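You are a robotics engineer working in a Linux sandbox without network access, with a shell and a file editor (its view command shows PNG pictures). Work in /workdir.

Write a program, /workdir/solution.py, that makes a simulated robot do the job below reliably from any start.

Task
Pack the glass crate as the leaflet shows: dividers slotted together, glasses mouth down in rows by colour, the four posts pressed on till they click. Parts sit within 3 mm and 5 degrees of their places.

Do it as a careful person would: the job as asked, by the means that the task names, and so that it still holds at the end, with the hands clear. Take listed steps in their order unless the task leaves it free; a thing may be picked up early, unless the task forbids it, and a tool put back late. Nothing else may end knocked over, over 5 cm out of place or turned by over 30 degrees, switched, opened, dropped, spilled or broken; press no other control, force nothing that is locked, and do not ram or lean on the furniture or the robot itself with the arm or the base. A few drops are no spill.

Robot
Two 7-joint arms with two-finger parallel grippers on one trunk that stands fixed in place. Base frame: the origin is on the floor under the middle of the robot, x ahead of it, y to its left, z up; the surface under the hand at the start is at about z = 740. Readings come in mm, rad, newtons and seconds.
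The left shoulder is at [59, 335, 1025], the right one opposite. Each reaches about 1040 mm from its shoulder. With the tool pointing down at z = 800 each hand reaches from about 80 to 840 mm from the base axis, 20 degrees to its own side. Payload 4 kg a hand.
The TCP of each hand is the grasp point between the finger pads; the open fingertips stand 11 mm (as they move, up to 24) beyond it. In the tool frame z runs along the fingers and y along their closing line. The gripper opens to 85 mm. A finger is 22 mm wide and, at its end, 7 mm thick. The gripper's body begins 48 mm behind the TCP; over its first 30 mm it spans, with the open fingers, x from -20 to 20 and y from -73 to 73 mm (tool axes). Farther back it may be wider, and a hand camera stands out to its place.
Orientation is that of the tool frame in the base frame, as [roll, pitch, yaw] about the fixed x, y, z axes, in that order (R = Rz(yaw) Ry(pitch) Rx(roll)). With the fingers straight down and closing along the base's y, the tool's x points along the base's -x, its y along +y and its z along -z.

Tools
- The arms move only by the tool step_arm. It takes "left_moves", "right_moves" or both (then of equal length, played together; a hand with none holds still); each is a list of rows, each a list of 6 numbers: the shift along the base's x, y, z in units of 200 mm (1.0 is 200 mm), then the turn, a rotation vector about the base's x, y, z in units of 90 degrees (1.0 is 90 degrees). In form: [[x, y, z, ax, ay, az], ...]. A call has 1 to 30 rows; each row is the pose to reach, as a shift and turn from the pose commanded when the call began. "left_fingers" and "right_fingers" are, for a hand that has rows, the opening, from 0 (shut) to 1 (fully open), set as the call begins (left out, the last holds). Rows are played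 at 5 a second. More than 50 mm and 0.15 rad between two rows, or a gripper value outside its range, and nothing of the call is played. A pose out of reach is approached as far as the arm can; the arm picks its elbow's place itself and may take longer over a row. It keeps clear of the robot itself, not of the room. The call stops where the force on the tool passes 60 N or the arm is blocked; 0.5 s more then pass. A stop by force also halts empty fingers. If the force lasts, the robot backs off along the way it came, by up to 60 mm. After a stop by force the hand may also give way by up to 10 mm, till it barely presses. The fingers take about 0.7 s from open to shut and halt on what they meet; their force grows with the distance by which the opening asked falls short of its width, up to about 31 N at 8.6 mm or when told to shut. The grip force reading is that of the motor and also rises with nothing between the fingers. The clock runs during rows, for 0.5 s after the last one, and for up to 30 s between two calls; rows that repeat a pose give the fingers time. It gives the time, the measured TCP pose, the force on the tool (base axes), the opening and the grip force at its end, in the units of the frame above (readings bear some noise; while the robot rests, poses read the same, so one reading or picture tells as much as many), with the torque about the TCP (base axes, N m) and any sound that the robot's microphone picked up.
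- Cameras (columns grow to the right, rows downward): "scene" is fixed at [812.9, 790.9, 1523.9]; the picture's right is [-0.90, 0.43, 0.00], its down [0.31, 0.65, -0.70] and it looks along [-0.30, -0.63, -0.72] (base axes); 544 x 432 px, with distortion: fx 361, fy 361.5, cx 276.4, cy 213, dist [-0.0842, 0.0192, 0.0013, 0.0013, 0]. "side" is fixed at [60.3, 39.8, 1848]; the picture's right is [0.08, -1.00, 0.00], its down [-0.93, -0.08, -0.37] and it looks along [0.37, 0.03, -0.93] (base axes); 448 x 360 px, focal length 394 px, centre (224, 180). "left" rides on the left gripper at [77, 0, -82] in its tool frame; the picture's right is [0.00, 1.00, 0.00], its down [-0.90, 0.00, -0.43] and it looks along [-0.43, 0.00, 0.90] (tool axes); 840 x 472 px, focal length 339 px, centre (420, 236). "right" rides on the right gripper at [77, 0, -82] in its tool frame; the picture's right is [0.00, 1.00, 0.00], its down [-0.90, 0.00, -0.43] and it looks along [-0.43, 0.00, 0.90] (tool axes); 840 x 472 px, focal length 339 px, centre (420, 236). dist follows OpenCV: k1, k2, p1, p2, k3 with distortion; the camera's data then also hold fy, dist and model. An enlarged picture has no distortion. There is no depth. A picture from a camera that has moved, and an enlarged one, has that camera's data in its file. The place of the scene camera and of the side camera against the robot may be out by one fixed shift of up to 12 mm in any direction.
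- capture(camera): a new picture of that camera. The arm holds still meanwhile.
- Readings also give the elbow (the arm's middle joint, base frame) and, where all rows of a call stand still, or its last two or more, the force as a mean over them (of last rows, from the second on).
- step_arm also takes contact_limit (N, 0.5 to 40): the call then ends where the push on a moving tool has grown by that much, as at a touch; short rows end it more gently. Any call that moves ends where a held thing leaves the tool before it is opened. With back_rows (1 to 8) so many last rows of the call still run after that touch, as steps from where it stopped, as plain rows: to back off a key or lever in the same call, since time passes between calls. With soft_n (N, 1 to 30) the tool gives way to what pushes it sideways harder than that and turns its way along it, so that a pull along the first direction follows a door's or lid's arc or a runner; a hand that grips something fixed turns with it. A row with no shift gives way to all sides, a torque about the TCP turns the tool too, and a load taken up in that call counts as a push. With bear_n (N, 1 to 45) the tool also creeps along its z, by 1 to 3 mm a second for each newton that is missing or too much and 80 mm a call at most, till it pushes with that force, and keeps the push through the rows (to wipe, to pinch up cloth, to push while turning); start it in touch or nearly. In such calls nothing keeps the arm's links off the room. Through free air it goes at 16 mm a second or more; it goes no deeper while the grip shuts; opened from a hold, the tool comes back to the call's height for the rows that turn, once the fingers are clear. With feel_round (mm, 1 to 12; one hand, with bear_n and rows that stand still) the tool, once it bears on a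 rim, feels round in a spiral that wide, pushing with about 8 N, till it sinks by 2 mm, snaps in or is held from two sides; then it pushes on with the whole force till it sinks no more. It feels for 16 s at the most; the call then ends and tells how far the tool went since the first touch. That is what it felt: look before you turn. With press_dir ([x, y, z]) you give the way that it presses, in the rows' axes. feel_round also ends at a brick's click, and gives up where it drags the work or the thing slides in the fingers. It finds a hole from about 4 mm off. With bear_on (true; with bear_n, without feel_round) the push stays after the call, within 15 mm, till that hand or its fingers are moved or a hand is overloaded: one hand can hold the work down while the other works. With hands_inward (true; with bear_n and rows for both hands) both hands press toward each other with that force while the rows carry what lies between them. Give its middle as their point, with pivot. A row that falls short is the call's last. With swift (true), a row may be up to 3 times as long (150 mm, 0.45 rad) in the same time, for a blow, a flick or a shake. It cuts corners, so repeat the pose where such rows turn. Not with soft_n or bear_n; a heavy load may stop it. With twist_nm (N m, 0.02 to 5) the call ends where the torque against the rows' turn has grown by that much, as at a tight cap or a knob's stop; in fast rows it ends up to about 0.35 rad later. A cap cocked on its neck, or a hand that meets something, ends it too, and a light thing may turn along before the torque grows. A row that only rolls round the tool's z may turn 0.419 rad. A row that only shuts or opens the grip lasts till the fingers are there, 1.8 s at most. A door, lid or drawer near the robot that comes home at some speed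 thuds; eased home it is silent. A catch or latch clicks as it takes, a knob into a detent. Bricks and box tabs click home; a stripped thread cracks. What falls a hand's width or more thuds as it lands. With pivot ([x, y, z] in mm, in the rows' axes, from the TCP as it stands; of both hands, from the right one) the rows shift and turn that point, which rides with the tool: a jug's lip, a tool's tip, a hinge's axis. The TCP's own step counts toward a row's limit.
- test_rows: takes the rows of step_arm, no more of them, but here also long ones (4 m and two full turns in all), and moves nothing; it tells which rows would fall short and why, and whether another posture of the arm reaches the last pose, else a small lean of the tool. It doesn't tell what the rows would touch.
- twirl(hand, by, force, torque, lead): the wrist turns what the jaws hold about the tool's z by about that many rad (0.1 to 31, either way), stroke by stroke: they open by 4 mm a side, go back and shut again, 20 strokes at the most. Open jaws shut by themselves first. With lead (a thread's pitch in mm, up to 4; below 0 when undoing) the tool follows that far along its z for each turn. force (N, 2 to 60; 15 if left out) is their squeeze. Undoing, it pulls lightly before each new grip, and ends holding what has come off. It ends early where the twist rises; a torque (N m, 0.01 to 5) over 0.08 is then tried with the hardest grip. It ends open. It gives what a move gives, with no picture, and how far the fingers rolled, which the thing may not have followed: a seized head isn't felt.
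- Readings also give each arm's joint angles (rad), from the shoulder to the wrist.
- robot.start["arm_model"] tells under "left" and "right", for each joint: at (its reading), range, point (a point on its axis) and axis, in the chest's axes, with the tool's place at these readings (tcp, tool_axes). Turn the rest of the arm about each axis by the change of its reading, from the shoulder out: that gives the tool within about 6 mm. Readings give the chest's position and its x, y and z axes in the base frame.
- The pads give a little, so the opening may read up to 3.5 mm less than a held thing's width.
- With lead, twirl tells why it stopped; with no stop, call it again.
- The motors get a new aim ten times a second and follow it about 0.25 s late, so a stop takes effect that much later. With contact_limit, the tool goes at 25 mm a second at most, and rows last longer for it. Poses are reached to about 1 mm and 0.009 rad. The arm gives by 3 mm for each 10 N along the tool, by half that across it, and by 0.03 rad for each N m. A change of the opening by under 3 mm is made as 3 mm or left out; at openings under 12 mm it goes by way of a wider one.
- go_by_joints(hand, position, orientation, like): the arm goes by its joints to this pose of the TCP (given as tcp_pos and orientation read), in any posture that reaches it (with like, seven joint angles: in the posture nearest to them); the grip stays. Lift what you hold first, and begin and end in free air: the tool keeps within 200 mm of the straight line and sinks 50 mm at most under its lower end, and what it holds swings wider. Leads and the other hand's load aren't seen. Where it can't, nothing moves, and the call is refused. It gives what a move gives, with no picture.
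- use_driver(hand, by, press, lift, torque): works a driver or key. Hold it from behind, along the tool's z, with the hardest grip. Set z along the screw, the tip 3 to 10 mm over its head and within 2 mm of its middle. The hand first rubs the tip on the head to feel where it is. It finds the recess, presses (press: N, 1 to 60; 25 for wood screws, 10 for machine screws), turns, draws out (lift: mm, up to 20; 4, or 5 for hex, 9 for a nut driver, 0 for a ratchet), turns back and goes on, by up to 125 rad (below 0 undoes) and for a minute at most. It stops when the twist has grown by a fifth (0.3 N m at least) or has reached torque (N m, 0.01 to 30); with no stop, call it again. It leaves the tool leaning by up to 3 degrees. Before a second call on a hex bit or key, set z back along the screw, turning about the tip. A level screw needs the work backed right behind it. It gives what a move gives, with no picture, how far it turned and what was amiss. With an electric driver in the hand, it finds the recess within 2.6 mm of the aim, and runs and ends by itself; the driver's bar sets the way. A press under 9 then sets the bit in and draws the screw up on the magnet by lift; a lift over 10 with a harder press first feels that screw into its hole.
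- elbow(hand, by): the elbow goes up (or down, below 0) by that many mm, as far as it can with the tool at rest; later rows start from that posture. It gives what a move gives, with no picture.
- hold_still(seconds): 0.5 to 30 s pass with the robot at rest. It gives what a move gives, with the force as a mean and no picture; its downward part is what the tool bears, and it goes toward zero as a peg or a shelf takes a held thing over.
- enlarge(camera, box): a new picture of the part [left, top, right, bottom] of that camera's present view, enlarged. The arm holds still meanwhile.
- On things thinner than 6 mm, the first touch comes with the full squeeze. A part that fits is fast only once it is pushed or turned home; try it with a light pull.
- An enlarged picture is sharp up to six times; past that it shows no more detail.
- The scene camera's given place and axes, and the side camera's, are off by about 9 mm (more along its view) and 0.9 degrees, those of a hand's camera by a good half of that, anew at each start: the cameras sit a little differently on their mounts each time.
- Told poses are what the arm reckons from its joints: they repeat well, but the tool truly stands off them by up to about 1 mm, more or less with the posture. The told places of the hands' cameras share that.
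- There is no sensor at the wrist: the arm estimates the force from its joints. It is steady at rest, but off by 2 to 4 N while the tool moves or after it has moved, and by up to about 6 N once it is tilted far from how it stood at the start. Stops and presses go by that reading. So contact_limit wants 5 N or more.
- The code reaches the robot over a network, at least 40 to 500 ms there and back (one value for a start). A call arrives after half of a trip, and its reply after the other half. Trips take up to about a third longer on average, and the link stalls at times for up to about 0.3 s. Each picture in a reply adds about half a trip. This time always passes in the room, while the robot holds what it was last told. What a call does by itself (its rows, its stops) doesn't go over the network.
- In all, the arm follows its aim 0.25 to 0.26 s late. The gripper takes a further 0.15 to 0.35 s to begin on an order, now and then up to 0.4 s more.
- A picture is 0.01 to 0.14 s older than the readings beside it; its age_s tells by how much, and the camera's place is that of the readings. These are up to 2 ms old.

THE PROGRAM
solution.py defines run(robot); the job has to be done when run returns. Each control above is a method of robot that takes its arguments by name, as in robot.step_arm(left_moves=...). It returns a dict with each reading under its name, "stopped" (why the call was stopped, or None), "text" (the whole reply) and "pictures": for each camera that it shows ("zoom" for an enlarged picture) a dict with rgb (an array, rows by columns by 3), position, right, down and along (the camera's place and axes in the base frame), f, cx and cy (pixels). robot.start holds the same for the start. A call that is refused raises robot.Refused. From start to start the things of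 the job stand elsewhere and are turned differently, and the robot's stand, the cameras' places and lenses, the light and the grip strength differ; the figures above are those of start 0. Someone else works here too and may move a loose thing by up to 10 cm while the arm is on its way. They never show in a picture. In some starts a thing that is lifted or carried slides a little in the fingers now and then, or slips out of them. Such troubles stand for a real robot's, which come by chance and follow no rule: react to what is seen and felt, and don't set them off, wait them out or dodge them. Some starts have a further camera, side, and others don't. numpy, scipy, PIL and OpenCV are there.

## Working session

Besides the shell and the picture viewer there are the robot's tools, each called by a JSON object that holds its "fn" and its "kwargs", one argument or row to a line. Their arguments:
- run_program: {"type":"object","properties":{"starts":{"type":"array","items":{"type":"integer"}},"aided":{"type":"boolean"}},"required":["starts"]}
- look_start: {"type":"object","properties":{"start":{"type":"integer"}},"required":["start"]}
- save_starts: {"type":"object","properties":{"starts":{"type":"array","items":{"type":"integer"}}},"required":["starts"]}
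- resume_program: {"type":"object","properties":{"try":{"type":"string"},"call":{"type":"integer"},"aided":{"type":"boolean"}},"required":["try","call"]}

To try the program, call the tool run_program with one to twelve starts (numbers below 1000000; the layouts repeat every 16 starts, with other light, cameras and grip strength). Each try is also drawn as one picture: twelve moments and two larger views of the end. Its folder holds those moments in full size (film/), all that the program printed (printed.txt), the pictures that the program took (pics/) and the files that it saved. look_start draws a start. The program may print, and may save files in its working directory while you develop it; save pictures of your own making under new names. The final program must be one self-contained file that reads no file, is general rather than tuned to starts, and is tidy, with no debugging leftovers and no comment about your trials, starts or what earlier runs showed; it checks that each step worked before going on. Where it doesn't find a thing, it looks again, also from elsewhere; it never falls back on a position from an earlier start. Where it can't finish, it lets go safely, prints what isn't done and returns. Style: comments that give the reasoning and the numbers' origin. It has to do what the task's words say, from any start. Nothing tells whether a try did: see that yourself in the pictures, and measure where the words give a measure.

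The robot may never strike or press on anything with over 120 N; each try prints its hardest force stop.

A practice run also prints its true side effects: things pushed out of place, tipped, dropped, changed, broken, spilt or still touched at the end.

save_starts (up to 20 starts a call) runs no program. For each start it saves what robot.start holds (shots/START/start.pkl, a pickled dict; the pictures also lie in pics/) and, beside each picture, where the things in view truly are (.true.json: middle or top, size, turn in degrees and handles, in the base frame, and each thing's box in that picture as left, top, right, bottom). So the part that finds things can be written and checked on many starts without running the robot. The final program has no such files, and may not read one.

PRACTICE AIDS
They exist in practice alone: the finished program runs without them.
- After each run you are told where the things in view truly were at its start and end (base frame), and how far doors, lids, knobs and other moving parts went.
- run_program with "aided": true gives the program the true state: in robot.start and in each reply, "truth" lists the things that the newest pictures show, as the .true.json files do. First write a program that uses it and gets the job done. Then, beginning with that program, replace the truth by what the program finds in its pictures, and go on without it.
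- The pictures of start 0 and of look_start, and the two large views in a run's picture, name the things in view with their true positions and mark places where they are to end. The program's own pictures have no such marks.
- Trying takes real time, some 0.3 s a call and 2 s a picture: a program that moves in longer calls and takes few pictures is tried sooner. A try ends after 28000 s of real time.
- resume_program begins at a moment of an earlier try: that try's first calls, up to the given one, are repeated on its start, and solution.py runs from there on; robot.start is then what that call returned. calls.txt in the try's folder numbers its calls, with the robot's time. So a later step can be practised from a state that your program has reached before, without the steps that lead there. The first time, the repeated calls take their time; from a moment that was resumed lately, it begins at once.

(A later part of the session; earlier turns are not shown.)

{"fn": "run_program", "kwargs": {
  "starts": [212,213,214,215,216,217,218,219,220,221,222,223]
}}

```text
start 212: the program ran to its end; ended at 929 s after 544 calls; force stops 0; side effects: none; picture: runs/026_start212/film.png
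truly, at the start (base frame, mm): glass crate middle [501.0, 82.0, 768.0], turned 4.0 degrees; white divider middle [572.0, 376.0, 766.0], turned -96.0 degrees; black divider middle [681.0, 363.0, 766.0], turned -96.0 degrees; white divider middle [517.0, 382.0, 766.0], turned -96.0 degrees; black divider middle [626.0, 369.0, 766.0], turned -96.0 degrees; green glass middle [465.0, -128.0, 781.0], turned -86.0 degrees; green glass middle [611.0, -389.0, 773.0], turned 5.0 degrees; green glass middle [762.0, -250.0, 773.0], turned 152.0 degrees; orange glass middle [478.0, -304.0, 781.0], turned -86.0 degrees; orange glass middle [565.0, -121.0, 781.0], turned -86.0 degrees; orange glass middle [754.0, -147.0, 773.0], turned -161.0 degrees; blue glass middle [471.0, -216.0, 781.0], turned -86.0 degrees; blue glass middle [571.0, -209.0, 781.0], turned -86.0 degrees; blue glass middle [678.0, -289.0, 781.0], turned -86.0 degrees; stacking post middle [437.0, 497.0, 759.0], turned -176.0 degrees; stacking post middle [451.0, 420.0, 768.0], turned -96.0 degrees
truly, at the end (base frame, mm): glass crate middle [501.0, 82.0, 768.0], turned 4.0 degrees; white divider middle [534.0, 84.0, 765.0], turned 94.0 degrees; black divider middle [499.0, 114.0, 765.0], turned -176.0 degrees; white divider middle [469.0, 80.0, 765.0], turned 94.0 degrees; black divider middle [503.0, 50.0, 765.0], turned -176.0 degrees; green glass middle [432.0, 141.0, 780.0], turned -67.0 degrees; green glass middle [496.0, 146.0, 780.0], turned 39.0 degrees; green glass middle [561.0, 150.0, 780.0], turned -159.0 degrees; orange glass middle [437.0, 78.0, 780.0], turned -52.0 degrees; orange glass middle [501.0, 81.0, 780.0], turned -67.0 degrees; orange glass middle [565.0, 85.0, 780.0], turned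 -127.0 degrees; blue glass middle [440.0, 13.0, 780.0], turned -52.0 degrees; blue glass middle [505.0, 17.0, 780.0], turned -38.0 degrees; blue glass middle [569.0, 22.0, 780.0], turned -128.0 degrees; stacking post middle [613.0, -17.0, 808.0], turned -123.0 degrees; stacking post middle [402.0, -31.0, 808.0], turned -123.0 degrees
Setback: the green glass isn't where it was.
The crate is packed.

start 213: the program ran to its end; ended at 1076 s after 501 calls; force stops 0; side effects: none; picture: runs/026_start213/film.png
truly, at the start (base frame, mm): glass crate middle [417.0, 114.0, 768.0], turned -85.0 degrees; white divider middle [455.0, 414.0, 766.0], turned -91.0 degrees; black divider middle [565.0, 413.0, 766.0], turned -91.0 degrees; white divider middle [400.0, 415.0, 766.0], turned -91.0 degrees; black divider middle [510.0, 414.0, 766.0], turned -91.0 degrees; green glass middle [329.0, -84.0, 781.0], turned -139.0 degrees; green glass middle [439.0, -281.0, 781.0], turned -96.0 degrees; green glass middle [547.0, -203.0, 781.0], turned -96.0 degrees; orange glass middle [339.0, -271.0, 781.0], turned -96.0 degrees; orange glass middle [456.0, -106.0, 781.0], turned -96.0 degrees; orange glass middle [556.0, -116.0, 781.0], turned -96.0 degrees; blue glass middle [348.0, -183.0, 781.0], turned -96.0 degrees; blue glass middle [418.0, -184.0, 781.0], turned 176.0 degrees; blue glass middle [538.0, -291.0, 781.0], turned -96.0 degrees; stacking post middle [394.0, 575.0, 751.0], turned 73.0 degrees; stacking post middle [331.0, 446.0, 768.0], turned -91.0 degrees
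truly, at the end (base frame, mm): glass crate middle [417.0, 114.0, 768.0], turned -85.0 degrees; white divider middle [414.0, 145.0, 765.0], turned -175.0 degrees; black divider middle [449.0, 116.0, 765.0], turned 96.0 degrees; white divider middle [420.0, 82.0, 765.0], turned -175.0 degrees; black divider middle [385.0, 110.0, 765.0], turned 95.0 degrees; green glass middle [487.0, 57.0, 780.0], turned -118.0 degrees; green glass middle [481.0, 120.0, 780.0], turned -61.0 degrees; green glass middle [475.0, 184.0, 780.0], turned -90.0 degrees; orange glass middle [423.0, 50.0, 780.0], turned -151.0 degrees; orange glass middle [411.0, 177.0, 780.0], turned -60.0 degrees; orange glass middle [416.0, 114.0, 780.0], turned -75.0 degrees; blue glass middle [359.0, 43.0, 780.0], turned 30.0 degrees; blue glass middle [353.0, 108.0, 780.0], turned -177.0 degrees; blue glass middle [347.0, 172.0, 780.0], turned -45.0 degrees; stacking post middle [512.0, 229.0, 808.0], turned 159.0 degrees; stacking post middle [301.0, 209.0, 808.0], turned -145.0 degrees
The crate is packed.

start 214: the program ran to its end; ended at 897 s after 482 calls; force stops 0; side effects: none; picture: runs/026_start214/film.png
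truly, at the start (base frame, mm): glass crate middle [435.0, -60.0, 768.0], turned -93.0 degrees; white divider middle [451.0, 294.0, 766.0], turned -90.0 degrees; black divider middle [561.0, 294.0, 766.0], turned -90.0 degrees; white divider middle [396.0, 295.0, 766.0], turned -90.0 degrees; black divider middle [506.0, 294.0, 766.0], turned -90.0 degrees; green glass middle [323.0, -246.0, 781.0], turned 69.0 degrees; green glass middle [435.0, -438.0, 781.0], turned -96.0 degrees; green glass middle [567.0, -355.0, 781.0], turned -167.0 degrees; orange glass middle [357.0, -432.0, 781.0], turned 160.0 degrees; orange glass middle [455.0, -277.0, 781.0], turned 179.0 degrees; orange glass middle [552.0, -273.0, 781.0], turned -96.0 degrees; blue glass middle [344.0, -341.0, 781.0], turned -96.0 degrees; blue glass middle [467.0, -360.0, 781.0], turned -97.0 degrees; blue glass middle [549.0, -438.0, 781.0], turned -86.0 degrees; stacking post middle [347.0, 410.0, 759.0], turned -99.0 degrees; stacking post middle [327.0, 325.0, 768.0], turned -90.0 degrees
truly, at the end (base frame, mm): glass crate middle [435.0, -60.0, 768.0], turned -93.0 degrees; white divider middle [434.0, -93.0, 765.0], turned 177.0 degrees; black divider middle [468.0, -63.0, 765.0], turned -93.0 degrees; white divider middle [437.0, -28.0, 765.0], turned -3.0 degrees; black divider middle [404.0, -59.0, 765.0], turned -93.0 degrees; green glass middle [496.0, -127.0, 780.0], turned -115.0 degrees; green glass middle [499.0, -64.0, 780.0], turned -54.0 degrees; green glass middle [502.0, 2.0, 780.0], turned -95.0 degrees; orange glass middle [432.0, -124.0, 780.0], turned 7.0 degrees; orange glass middle [438.0, 4.0, 780.0], turned -140.0 degrees; orange glass middle [436.0, -60.0, 780.0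], turned -54.0 degrees; blue glass middle [369.0, -121.0, 780.0], turned 141.0 degrees; blue glass middle [372.0, -57.0, 780.0], turned -71.0 degrees; blue glass middle [375.0, 7.0, 780.0], turned -30.0 degrees; stacking post middle [536.0, -172.0, 808.0], turned -119.0 degrees; stacking post middle [335.0, 51.0, 808.0], turned 177.0 degrees
Setback: the white divider isn't where it was.
The crate is packed.

start 215: the program ran to its end; ended at 1054 s after 568 calls; force stops 0; side effects: none; picture: runs/026_start215/film.png
truly, at the start (base frame, mm): glass crate middle [613.0, 84.0, 768.0], turned 175.0 degrees; white divider middle [605.0, 375.0, 766.0], turned -90.0 degrees; black divider middle [715.0, 375.0, 766.0], turned -90.0 degrees; white divider middle [550.0, 375.0, 766.0], turned -90.0 degrees; black divider middle [660.0, 375.0, 766.0], turned -90.0 degrees; green glass middle [477.0, -165.0, 781.0], turned -84.0 degrees; green glass middle [596.0, -329.0, 781.0], turned -84.0 degrees; green glass middle [663.0, -228.0, 781.0], turned -135.0 degrees; orange glass middle [512.0, -325.0, 781.0], turned 170.0 degrees; orange glass middle [576.0, -154.0, 781.0], turned -84.0 degrees; orange glass middle [676.0, -143.0, 781.0], turned -84.0 degrees; blue glass middle [487.0, -252.0, 781.0], turned -84.0 degrees; blue glass middle [586.0, -241.0, 781.0], turned -84.0 degrees; blue glass middle [850.0, -238.0, 773.0], turned -19.0 degrees; stacking post middle [474.0, 443.0, 759.0], turned 134.0 degrees; stacking post middle [452.0, 406.0, 759.0], turned 25.0 degrees
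truly, at the end (base frame, mm): glass crate middle [613.0, 84.0, 768.0], turned 175.0 degrees; white divider middle [581.0, 86.0, 765.0], turned 85.0 degrees; black divider middle [611.0, 52.0, 765.0], turned -5.0 degrees; white divider middle [645.0, 81.0, 765.0], turned 85.0 degrees; black divider middle [616.0, 116.0, 765.0], turned 175.0 degrees; green glass middle [543.0, 26.0, 780.0], turned -58.0 degrees; green glass middle [607.0, 21.0, 780.0], turned -28.0 degrees; green glass middle [671.0, 15.0, 780.0], turned -94.0 degrees; orange glass middle [549.0, 90.0, 780.0], turned -45.0 degrees; orange glass middle [612.0, 85.0, 780.0], turned -58.0 degrees; orange glass middle [677.0, 80.0, 780.0], turned -40.0 degrees; blue glass middle [554.0, 154.0, 780.0], turned -118.0 degrees; blue glass middle [617.0, 149.0, 780.0], turned -13.0 degrees; blue glass middle [683.0, 143.0, 780.0], turned 52.0 degrees; stacking post middle [709.0, -30.0, 808.0], turned 16.0 degrees; stacking post middle [498.0, -12.0, 808.0], turned -117.0 degrees
Setback: the orange glass slipped out of the fingers.
Setback: the fingers didn't close on the red post.
The crate is packed.

start 216: the program ran to its end; ended at 910 s after 494 calls; force stops 0; side effects: none; picture: runs/026_start216/film.png
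truly, at the start (base frame, mm): glass crate middle [596.0, -23.0, 768.0], turned -89.0 degrees; white divider middle [605.0, 281.0, 766.0], turned -81.0 degrees; black divider middle [714.0, 299.0, 766.0], turned -81.0 degrees; white divider middle [551.0, 272.0, 766.0], turned -81.0 degrees; black divider middle [660.0, 290.0, 766.0], turned -81.0 degrees; green glass middle [464.0, -242.0, 781.0], turned -85.0 degrees; green glass middle [552.0, -426.0, 781.0], turned -87.0 degrees; green glass middle [843.0, -374.0, 773.0], turned 155.0 degrees; orange glass middle [479.0, -418.0, 781.0], turned -85.0 degrees; orange glass middle [574.0, -225.0, 781.0], turned -31.0 degrees; orange glass middle [678.0, -256.0, 781.0], turned -136.0 degrees; blue glass middle [500.0, -329.0, 781.0], turned 13.0 degrees; blue glass middle [571.0, -321.0, 781.0], turned -85.0 degrees; blue glass middle [679.0, -400.0, 781.0], turned -85.0 degrees; stacking post middle [484.0, 361.0, 759.0], turned -110.0 degrees; stacking post middle [493.0, 320.0, 759.0], turned 158.0 degrees
truly, at the end (base frame, mm): glass crate middle [595.0, -23.0, 768.0], turned -90.0 degrees; white divider middle [595.0, 9.0, 765.0], turned 1.0 degrees; black divider middle [628.0, -23.0, 765.0], turned -90.0 degrees; white divider middle [596.0, -55.0, 765.0], turned 1.0 degrees; black divider middle [563.0, -24.0, 765.0], turned -90.0 degrees; green glass middle [660.0, -22.0, 780.0], turned -10.0 degrees; green glass middle [658.0, 42.0, 780.0], turned -56.0 degrees; green glass middle [661.0, -87.0, 780.0], turned -161.0 degrees; orange glass middle [595.0, -86.0, 780.0], turned -9.0 degrees; orange glass middle [595.0, -23.0, 780.0], turned 0.0 degrees; orange glass middle [595.0, 42.0, 780.0],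 turned -90.0 degrees; blue glass middle [531.0, 41.0, 780.0], turned 58.0 degrees; blue glass middle [530.0, -23.0, 780.0], turned -55.0 degrees; blue glass middle [531.0, -88.0, 780.0], turned -54.0 degrees; stacking post middle [702.0, -128.0, 808.0], turned -18.0 degrees; stacking post middle [488.0, 82.0, 808.0], turned 105.0 degrees
The crate is packed.

start 217: the program ran to its end; ended at 1117 s after 515 calls; force stops 0; side effects: none; picture: runs/026_start217/film.png
truly, at the start (base frame, mm): glass crate middle [522.0, 25.0, 768.0], turned -92.0 degrees; white divider middle [516.0, 305.0, 766.0], turned -93.0 degrees; black divider middle [626.0, 299.0, 766.0], turned -93.0 degrees; white divider middle [461.0, 308.0, 766.0], turned -93.0 degrees; black divider middle [571.0, 302.0, 766.0], turned -93.0 degrees; green glass middle [403.0, -173.0, 781.0], turned -34.0 degrees; green glass middle [490.0, -363.0, 781.0], turned -90.0 degrees; green glass middle [569.0, -268.0, 781.0], turned 89.0 degrees; orange glass middle [365.0, -360.0, 781.0], turned 92.0 degrees; orange glass middle [490.0, -187.0, 781.0], turned -90.0 degrees; orange glass middle [721.0, -176.0, 773.0], turned -70.0 degrees; blue glass middle [390.0, -275.0, 781.0], turned -90.0 degrees; blue glass middle [490.0, -275.0, 781.0], turned -90.0 degrees; blue glass middle [718.0, -268.0, 773.0], turned 111.0 degrees; stacking post middle [398.0, 533.0, 751.0], turned 114.0 degrees; stacking post middle [396.0, 322.0, 759.0], turned -14.0 degrees
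truly, at the end (base frame, mm): glass crate middle [522.0, 25.0, 768.0], turned -92.0 degrees; white divider middle [521.0, -7.0, 765.0], turned -2.0 degrees; black divider middle [555.0, 24.0, 765.0], turned -92.0 degrees; white divider middle [523.0, 57.0, 765.0], turned -2.0 degrees; black divider middle [490.0, 26.0, 765.0], turned -92.0 degrees; green glass middle [584.0, -41.0, 780.0], turned -21.0 degrees; green glass middle [585.0, 23.0, 780.0], turned -62.0 degrees; green glass middle [588.0, 86.0, 780.0], turned 102.0 degrees; orange glass middle [520.0, -39.0, 780.0], turned -76.0 degrees; orange glass middle [524.0, 90.0, 780.0], turned -47.0 degrees; orange glass middle [522.0, 26.0, 780.0], turned -41.0 degrees; blue glass middle [458.0, 28.0, 780.0], turned -63.0 degrees; blue glass middle [461.0, 92.0, 780.0], turned -62.0 degrees; blue glass middle [454.0, -37.0, 780.0], turned -131.0 degrees; stacking post middle [412.0, -77.0, 808.0], turned 107.0 degrees; stacking post middle [632.0, 127.0, 808.0], turned -148.0 degrees
Setback: the red post slipped out of the fingers.
The crate is packed.

start 218: the program ran to its end; ended at 1253 s after 617 calls; force stops 0; side effects: none; picture: runs/026_start218/film.png
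truly, at the start (base frame, mm): glass crate middle [419.0, 109.0, 768.0], turned -84.0 degrees; white divider middle [476.0, 473.0, 766.0], turned -93.0 degrees; black divider middle [585.0, 468.0, 766.0], turned -93.0 degrees; white divider middle [421.0, 475.0, 766.0], turned -93.0 degrees; black divider middle [530.0, 470.0, 766.0], turned -93.0 degrees; green glass middle [328.0, -123.0, 781.0], turned -91.0 degrees; green glass middle [452.0, -291.0, 781.0], turned -31.0 degrees; green glass middle [669.0, -210.0, 773.0], turned 171.0 degrees; orange glass middle [350.0, -293.0, 781.0], turned 171.0 degrees; orange glass middle [413.0, -133.0, 781.0], turned -44.0 degrees; orange glass middle [625.0, -120.0, 773.0], turned -96.0 degrees; blue glass middle [327.0, -211.0, 781.0], turned -91.0 degrees; blue glass middle [427.0, -212.0, 781.0], turned -91.0 degrees; blue glass middle [533.0, -262.0, 781.0], turned -92.0 degrees; stacking post middle [319.0, 558.0, 759.0], turned -93.0 degrees; stacking post middle [272.0, 509.0, 751.0], turned 175.0 degrees
truly, at the end (base frame, mm): glass crate middle [419.0, 110.0, 768.0], turned -85.0 degrees; white divider middle [422.0, 78.0, 765.0], turned -174.0 degrees; black divider middle [451.0, 113.0, 765.0], turned 96.0 degrees; white divider middle [416.0, 142.0, 765.0], turned -174.0 degrees; black divider middle [387.0, 106.0, 765.0], turned 95.0 degrees; green glass middle [489.0, 52.0, 780.0], turned -10.0 degrees; green glass middle [482.0, 116.0, 780.0], turned 4.0 degrees; green glass middle [476.0, 179.0, 780.0], turned -150.0 degrees; orange glass middle [424.0, 46.0, 780.0], turned 117.0 degrees; orange glass middle [412.0, 173.0, 780.0], turned -9.0 degrees; orange glass middle [419.0, 109.0, 780.0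], turned -61.0 degrees; blue glass middle [361.0, 39.0, 780.0], turned 110.0 degrees; blue glass middle [355.0, 104.0, 780.0], turned -70.0 degrees; blue glass middle [349.0, 167.0, 780.0], turned -56.0 degrees; stacking post middle [534.0, 14.0, 808.0], turned -117.0 degrees; stacking post middle [323.0, -6.0, 808.0], turned 114.0 degrees
Setback: the red post slipped out of the fingers.
The crate is packed.

start 219: the program ran to its end; ended at 1111 s after 542 calls; force stops 0; side effects: none; picture: runs/026_start219/film.png
truly, at the start (base frame, mm): glass crate middle [495.0, 114.0, 768.0], turned -94.0 degrees; white divider middle [506.0, 422.0, 766.0], turned -91.0 degrees; black divider middle [616.0, 420.0, 766.0], turned -91.0 degrees; white divider middle [451.0, 424.0, 766.0], turned -91.0 degrees; black divider middle [561.0, 421.0, 766.0], turned -91.0 degrees; green glass middle [381.0, -116.0, 781.0], turned -95.0 degrees; green glass middle [475.0, -312.0, 781.0], turned 170.0 degrees; green glass middle [580.0, -160.0, 781.0], turned -4.0 degrees; orange glass middle [348.0, -272.0, 781.0], turned -13.0 degrees; orange glass middle [470.0, -115.0, 781.0], turned 133.0 degrees; orange glass middle [712.0, -115.0, 773.0], turned 122.0 degrees; blue glass middle [373.0, -204.0, 781.0], turned -95.0 degrees; blue glass middle [483.0, -205.0, 781.0], turned -62.0 degrees; blue glass middle [587.0, -272.0, 781.0], turned 52.0 degrees; stacking post middle [349.0, 535.0, 759.0], turned -101.0 degrees; stacking post middle [388.0, 432.0, 759.0], turned -69.0 degrees
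truly, at the end (base frame, mm): glass crate middle [495.0, 114.0, 768.0], turned -94.0 degrees; white divider middle [492.0, 82.0, 765.0], turned 176.0 degrees; black divider middle [527.0, 111.0, 765.0], turned 86.0 degrees; white divider middle [497.0, 146.0, 765.0], turned 176.0 degrees; black divider middle [463.0, 116.0, 765.0], turned 86.0 degrees; green glass middle [554.0, 45.0, 780.0], turned -84.0 degrees; green glass middle [558.0, 110.0, 780.0], turned 151.0 degrees; green glass middle [563.0, 173.0, 780.0], turned -24.0 degrees; orange glass middle [491.0, 50.0, 780.0], turned 30.0 degrees; orange glass middle [495.0, 114.0, 780.0], turned 144.0 degrees; orange glass middle [499.0, 178.0, 780.0], turned 147.0 degrees; blue glass middle [427.0, 54.0, 780.0], turned -9.0 degrees; blue glass middle [430.0, 118.0, 780.0], turned -50.0 degrees; blue glass middle [435.0, 182.0, 780.0], turned 169.0 degrees; stacking post middle [593.0, 0.0, 808.0], turned -150.0 degrees; stacking post middle [608.0, 212.0, 808.0], turned 75.0 degrees
Setback: the orange glass isn't where it was.
The crate is packed.

start 220: the program ran to its end; ended at 1041 s after 510 calls; force stops 0; side effects: none; picture: runs/026_start220/film.png
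truly, at the start (base frame, mm): glass crate middle [388.0, -5.0, 768.0], turned -87.0 degrees; white divider middle [414.0, 293.0, 766.0], turned -93.0 degrees; black divider middle [524.0, 287.0, 766.0], turned -93.0 degrees; white divider middle [359.0, 297.0, 766.0], turned -93.0 degrees; black divider middle [469.0, 290.0, 766.0], turned -93.0 degrees; green glass middle [264.0, -233.0, 781.0], turned -86.0 degrees; green glass middle [377.0, -401.0, 781.0], turned -86.0 degrees; green glass middle [455.0, -279.0, 781.0], turned 152.0 degrees; orange glass middle [258.0, -407.0, 781.0], turned 15.0 degrees; orange glass middle [364.0, -226.0, 781.0], turned -86.0 degrees; orange glass middle [643.0, -220.0, 773.0], turned 69.0 degrees; blue glass middle [271.0, -321.0, 781.0], turned -86.0 degrees; blue glass middle [371.0, -313.0, 781.0], turned -86.0 degrees; blue glass middle [459.0, -401.0, 781.0], turned 39.0 degrees; stacking post middle [223.0, 368.0, 751.0], turned 165.0 degrees; stacking post middle [291.0, 331.0, 768.0], turned -93.0 degrees
truly, at the end (base frame, mm): glass crate middle [388.0, -5.0, 768.0], turned -87.0 degrees; white divider middle [387.0, 27.0, 765.0], turned 3.0 degrees; black divider middle [421.0, -4.0, 765.0], turned -87.0 degrees; white divider middle [390.0, -37.0, 765.0], turned 3.0 degrees; black divider middle [356.0, -7.0, 765.0], turned -87.0 degrees; green glass middle [457.0, -66.0, 780.0], turned 97.0 degrees; green glass middle [453.0, -2.0, 780.0], turned 67.0 degrees; green glass middle [448.0, 62.0, 780.0], turned -176.0 degrees; orange glass middle [392.0, -68.0, 780.0], turned 108.0 degrees; orange glass middle [388.0, -4.0, 780.0], turned 52.0 degrees; orange glass middle [385.0, 59.0, 780.0], turned 117.0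 degrees; blue glass middle [327.0, -73.0, 780.0], turned -68.0 degrees; blue glass middle [323.0, -8.0, 780.0], turned 82.0 degrees; blue glass middle [321.0, 56.0, 780.0], turned 102.0 degrees; stacking post middle [500.0, -105.0, 808.0], turned -158.0 degrees; stacking post middle [489.0, 106.0, 808.0], turned 75.0 degrees
The crate is packed.

start 221: the program ran to its end; ended at 1020 s after 556 calls; force stops 0; side effects: none; picture: runs/026_start221/film.png
truly, at the start (base frame, mm): glass crate middle [534.0, 74.0, 768.0], turned -15.0 degrees; white divider middle [551.0, 413.0, 766.0], turned -96.0 degrees; black divider middle [661.0, 402.0, 766.0], turned -96.0 degrees; white divider middle [497.0, 419.0, 766.0], turned -96.0 degrees; black divider middle [606.0, 408.0, 766.0], turned -96.0 degrees; green glass middle [432.0, -157.0, 781.0], turned -94.0 degrees; green glass middle [521.0, -339.0, 781.0], turned -94.0 degrees; green glass middle [613.0, -246.0, 781.0], turned 172.0 degrees; orange glass middle [450.0, -334.0, 781.0], turned 89.0 degrees; orange glass middle [532.0, -163.0, 781.0], turned -94.0 degrees; orange glass middle [632.0, -170.0, 781.0], turned -94.0 degrees; blue glass middle [427.0, -245.0, 781.0], turned -94.0 degrees; blue glass middle [527.0, -251.0, 781.0], turned -94.0 degrees; blue glass middle [790.0, -193.0, 773.0], turned 48.0 degrees; stacking post middle [369.0, 524.0, 751.0], turned 168.0 degrees; stacking post middle [458.0, 456.0, 759.0], turned 12.0 degrees
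truly, at the end (base frame, mm): glass crate middle [534.0, 73.0, 768.0], turned -15.0 degrees; white divider middle [565.0, 65.0, 765.0], turned 75.0 degrees; black divider middle [543.0, 105.0, 765.0], turned 165.0 degrees; white divider middle [503.0, 82.0, 765.0], turned 75.0 degrees; black divider middle [526.0, 43.0, 765.0], turned 165.0 degrees; green glass middle [613.0, 119.0, 780.0], turned -33.0 degrees; green glass middle [551.0, 136.0, 780.0], turned -18.0 degrees; green glass middle [490.0, 151.0, 780.0], turned -70.0 degrees; orange glass middle [596.0, 57.0, 780.0], turned 179.0 degrees; orange glass middle [534.0, 73.0, 780.0], turned -78.0 degrees; orange glass middle [472.0, 90.0, 780.0], turned -93.0 degrees; blue glass middle [518.0, 12.0, 780.0], turned -63.0 degrees; blue glass middle [455.0, 29.0, 780.0], turned -78.0 degrees; blue glass middle [579.0, -6.0, 780.0], turned -20.0 degrees; stacking post middle [664.0, 148.0, 808.0], turned -162.0 degrees; stacking post middle [459.0, 203.0, 808.0], turned 63.0 degrees
Setback: the black divider slipped out of the fingers.
Setback: the green glass isn't where it was.
The crate is packed.

start 222: the program ran to its end; ended at 841 s after 353 calls; force stops 0; side effects: none; picture: runs/026_start222/film.png
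truly, at the start (base frame, mm): glass crate middle [489.0, -27.0, 768.0], turned -87.0 degrees; white divider middle [469.0, 277.0, 766.0], turned -83.0 degrees; black divider middle [578.0, 290.0, 766.0], turned -83.0 degrees; white divider middle [414.0, 271.0, 766.0], turned -83.0 degrees; black divider middle [524.0, 283.0, 766.0], turned -83.0 degrees; green glass middle [340.0, -260.0, 781.0], turned -90.0 degrees; green glass middle [491.0, -451.0, 781.0], turned -63.0 degrees; green glass middle [559.0, -340.0, 781.0], turned -90.0 degrees; orange glass middle [340.0, -436.0, 781.0], turned -90.0 degrees; orange glass middle [440.0, -260.0, 781.0], turned -90.0 degrees; orange glass middle [680.0, -188.0, 773.0], turned -125.0 degrees; blue glass middle [362.0, -347.0, 781.0], turned 103.0 degrees; blue glass middle [440.0, -348.0, 781.0], turned -90.0 degrees; blue glass middle [688.0, -316.0, 773.0], turned -97.0 degrees; stacking post middle [316.0, 376.0, 759.0], turned 47.0 degrees; stacking post middle [358.0, 271.0, 759.0], turned 176.0 degrees
truly, at the end (base frame, mm): glass crate middle [487.0, -27.0, 768.0], turned -86.0 degrees; white divider middle [485.0, 5.0, 765.0], turned 4.0 degrees; black divider middle [519.0, -25.0, 765.0], turned -86.0 degrees; white divider middle [489.0, -60.0, 765.0], turned 4.0 degrees; black divider middle [455.0, -30.0, 765.0], turned -86.0 degrees; green glass middle [340.0, -260.0, 781.0], turned -90.0 degrees; green glass middle [491.0, -451.0, 781.0], turned -63.0 degrees; green glass middle [559.0, -340.0, 781.0], turned -90.0 degrees; orange glass middle [340.0, -436.0, 781.0], turned -90.0 degrees; orange glass middle [440.0, -260.0, 781.0], turned -90.0 degrees; orange glass middle [680.0, -188.0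, 773.0], turned -125.0 degrees; blue glass middle [362.0, -347.0, 781.0], turned 103.0 degrees; blue glass middle [440.0, -348.0, 781.0], turned -90.0 degrees; blue glass middle [688.0, -316.0, 773.0], turned -97.0 degrees; stacking post middle [316.0, 376.0, 759.0], turned 47.0 degrees; stacking post middle [358.0, 271.0, 759.0], turned 176.0 degrees
Setback: the black divider isn't seen in its place.
Setback: no black divider was found that can be taken.
Setback: no black divider was found that can be taken.
Setback: no black divider was found that can be taken.
Setback: no black divider was found that can be taken.
Setback: the fingers didn't close on the black divider.
Giving up: a step failed 6 times over.
Not done: black divider not packed, green glass not packed, green glass not packed, green glass not packed, orange glass not packed, orange glass not packed, orange glass not packed, blue glass not packed, blue glass not packed, blue glass not packed, red post not packed, red post not packed, red post not packed, red post not packed.

start 223: the program ran to its end; ended at 1022 s after 523 calls; force stops 0; side effects: none; picture: runs/026_start223/film.png
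truly, at the start (base frame, mm): glass crate middle [468.0, 22.0, 768.0], turned -88.0 degrees; white divider middle [472.0, 327.0, 766.0], turned -89.0 degrees; black divider middle [582.0, 329.0, 766.0], turned -89.0 degrees; white divider middle [417.0, 327.0, 766.0], turned -89.0 degrees; black divider middle [527.0, 328.0, 766.0], turned -89.0 degrees; green glass middle [322.0, -189.0, 781.0], turned -93.0 degrees; green glass middle [411.0, -371.0, 781.0], turned -93.0 degrees; green glass middle [512.0, -307.0, 781.0], turned -178.0 degrees; orange glass middle [311.0, -365.0, 781.0], turned -93.0 degrees; orange glass middle [422.0, -196.0, 781.0], turned -93.0 degrees; orange glass middle [669.0, -215.0, 773.0], turned 135.0 degrees; blue glass middle [363.0, -266.0, 781.0], turned 159.0 degrees; blue glass middle [438.0, -270.0, 781.0], turned -178.0 degrees; blue glass middle [525.0, -385.0, 781.0], turned -92.0 degrees; stacking post middle [290.0, 472.0, 751.0], turned -164.0 degrees; stacking post middle [335.0, 334.0, 759.0], turned 112.0 degrees
truly, at the end (base frame, mm): glass crate middle [468.0, 22.0, 768.0], turned -88.0 degrees; white divider middle [467.0, 54.0, 765.0], turned 2.0 degrees; black divider middle [500.0, 22.0, 765.0], turned -88.0 degrees; white divider middle [469.0, -11.0, 765.0], turned -178.0 degrees; black divider middle [436.0, 21.0, 765.0], turned -88.0 degrees; green glass middle [534.0, -40.0, 780.0], turned -61.0 degrees; green glass middle [532.0, 23.0, 780.0], turned -16.0 degrees; green glass middle [529.0, 88.0, 780.0], turned -176.0 degrees; orange glass middle [471.0, -41.0, 780.0], turned 104.0 degrees; orange glass middle [468.0, 22.0, 780.0], turned -76.0 degrees; orange glass middle [466.0, 87.0, 780.0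], turned -178.0 degrees; blue glass middle [405.0, -44.0, 780.0], turned -79.0 degrees; blue glass middle [404.0, 19.0, 780.0], turned -161.0 degrees; blue glass middle [402.0, 84.0, 780.0], turned -46.0 degrees; stacking post middle [366.0, -88.0, 808.0], turned 57.0 degrees; stacking post middle [570.0, 131.0, 808.0], turned 103.0 degrees
The crate is packed.
```

```bash
cd /workdir && ls runs/026_start222 && ls runs/026_start222/pics | grep png | tr '\n' ' ' ; cat runs/026_start222/printed.txt; wc -l runs/026_start222/calls.txt; cat dev/lib.py
```

```text
calls.txt
film
film.png
pics
printed.txt
solution.py
000_left.png 000_right.png 000_scene.png 000_side.png 001_left.png 005_left.png 006_right.png 010_right.png 013_right.png 017_right.png 020_right.png 026_left.png 031_left.png 036_left.png 039_left.png 042_left.png 044_left.png 047_left.png 052_left.png 064_left.png 078_left.png 081_left.png 091_left.png 103_left.png 107_left.png 117_left.png 129_left.png 132_left.png 143_left.png 154_left.png 158_right.png 160_right.png 163_right.png 168_left.png 170_left.png 172_left.png 175_left.png 177_left.png 180_left.png 183_left.png 187_right.png 190_right.png 192_right.png 194_right.png 197_right.png 200_right.png 204_right.png 206_right.png 209_right.png 214_left.png 216_left.png 218_left.png 220_left.png 223_left.png 225_left.png 228_left.png 232_right.png 235_right.png 237_right.png 239_right.png 242_right.png 244_right.png 247_right.png 249_right.png 252_right.png 257_left.png 259_left.png 261_left.png 263_left.png 265_left.png 268_left.png 271_left.png 274_right.png 277_right.png 279_right.png 282_right.png 285_right.png 287_right.png 290_right.png 292_right.png 296_right.png 300_left.png 302_left.png 304_left.png 306_left.png 309_left.png 311_left.png 314_left.png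 318_right.png 321_right.png 323_right.png 325_right.png 329_right.png 331_right.png 333_right.png 335_right.png 339_right.png 343_left.png 345_left.png 347_left.png 349_left.png 352_left.png 354_left.png 357_left.png 361_right.png 364_right.png 366_right.png 368_right.png 372_right.png 374_right.png 377_right.png 379_right.png 382_right.png 387_left.png 389_left.png 392_left.png 395_left.png Setback: the black divider isn't seen in its place.
Setback: no black divider was found that can be taken.
Setback: no black divider was found that can be taken.
Setback: no black divider was found that can be taken.
Setback: no black divider was found that can be taken.
Setback: the fingers didn't close on the black divider.
Giving up: a step failed 6 times over.
Not done: black divider not packed, green glass not packed, green glass not packed, green glass not packed, orange glass not packed, orange glass not packed, orange glass not packed, blue glass not packed, blue glass not packed, blue glass not packed, red post not packed, red post not packed, red post not packed, red post not packed.
353 runs/026_start222/calls.txt
import sys,pickle,time,glob,json,os
_parts=[p for p in('p1_base','p2_edges','p3_crate','p4_parts','p5_strays') if os.path.exists(f'/workdir/dev/{p}.py')]
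exec(''.join(open(f'/workdir/dev/{p}.py').read() for p in _parts))
np.set_printoptions(precision=2,suppress=True,linewidth=200)
from PIL import Image, ImageDraw
def load(f,mount=None):
    d=pickle.load(open(f,'rb'))
    v=View(dict(rgb=cv2.imdecode(d['png'],1),f=d['f'],cx=d['c'][0],cy=d['c'][1]),d['tcp'],d['axes'],d['opening'],d['mount'] if mount is None else mount)
    v.d=d; v.side=d['side']; v.tag=d['tag']; v.truth=d['truth']; v.file=f
    return v.veil_fingers()
RUNS={int(p.split('start')[1]):p for p in glob.glob('/workdir/runs/00[67]_start*')}
def views(s,side=None,tags=None,mounts=None):
    out=[]
    for f in sorted(glob.glob(RUNS[s]+'/w*.pkl')):
        if tags and not any(f.endswith(t+'.pkl') for t in tags): continue
        v=load(f)
        if side and v.side!=side: continue
        if mounts: v.remount(mounts[s,v.side]); v.veil_fingers()
        out.append(v)
    return out
def truth(s):
    T={}
    for f in glob.glob(f'/workdir/shots/{s%16}/pics/*.true.json'):
        for t in json.load(open(f))['things']: T[(t['name'],tuple(t['centre']))]=t
    return [T[k] for k in sorted(T)]
def crop(v,centre,half,scale,edges=None,pts=None):
    c=v.project(np.array(centre,float)) if len(centre)==3 else np.array(centre,float)
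    hx,hy=(half,half) if np.isscalar(half) else half
    M=np.array([[scale,0,-(c[0]-hx-0.5)*scale-0.5],[0,scale,-(c[1]-hy-0.5)*scale-0.5]])
    im=cv2.warpAffine(v.rgb,M,(int(2*hx*scale),int(2*hy*scale)),flags=cv2.INTER_CUBIC)
    P=[]
    if edges is not None: P.append((edges[:,0],(255,255,0)))
    if pts is not None: P.append((np.array(pts,float),(0,255,255)))
    for p,col in P:
        for u in (v.project(p)-c+[hx,hy])*scale-0.5:
            if np.abs(u).max()<1e4: cv2.circle(im,(int(u[0]*16),int(u[1]*16)),14,col,-1,cv2.LINE_AA,4)
    return im
def sheet(ims,cols,out='/workdir/tmp/o.png',labels=None):
    w=max(i.shape[1] for i in ims);h=max(i.shape[0] for i in ims)
    W=np.zeros((h*((len(ims)+cols-1)//cols),w*cols,3),np.uint8)
    for k,i in enumerate(ims):
        if i.ndim==2: i=np.dstack([i]*3)
        i=np.ascontiguousarray(np.clip(i,0,255).astype(np.uint8))
        if labels: cv2.putText(i,str(labels[k]),(3,12),0,0.4,(255,255,0),1,cv2.LINE_AA)
        W[h*(k//cols):h*(k//cols)+i.shape[0],w*(k%cols):w*(k%cols)+i.shape[1]]=i
    Image.fromarray(W).save(out)
def load_pic(f,mount=np.zeros(6),opening=85.):
    j=json.load(open(f[:-4]+'.json')); R=np.array([j['right'],j['down'],j['along']]); U,_,Vt=np.linalg.svd(R.T@CAMERA_AXES); axes=U@Vt
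    tcp=np.array(j['position'])-axes@[77,0,-82.]
    return View(dict(rgb=np.array(Image.open(f).convert('RGB')),f=j['f'],cx=j['cx'],cy=j['cy']),tcp,axes,opening,mount).veil_fingers()
```

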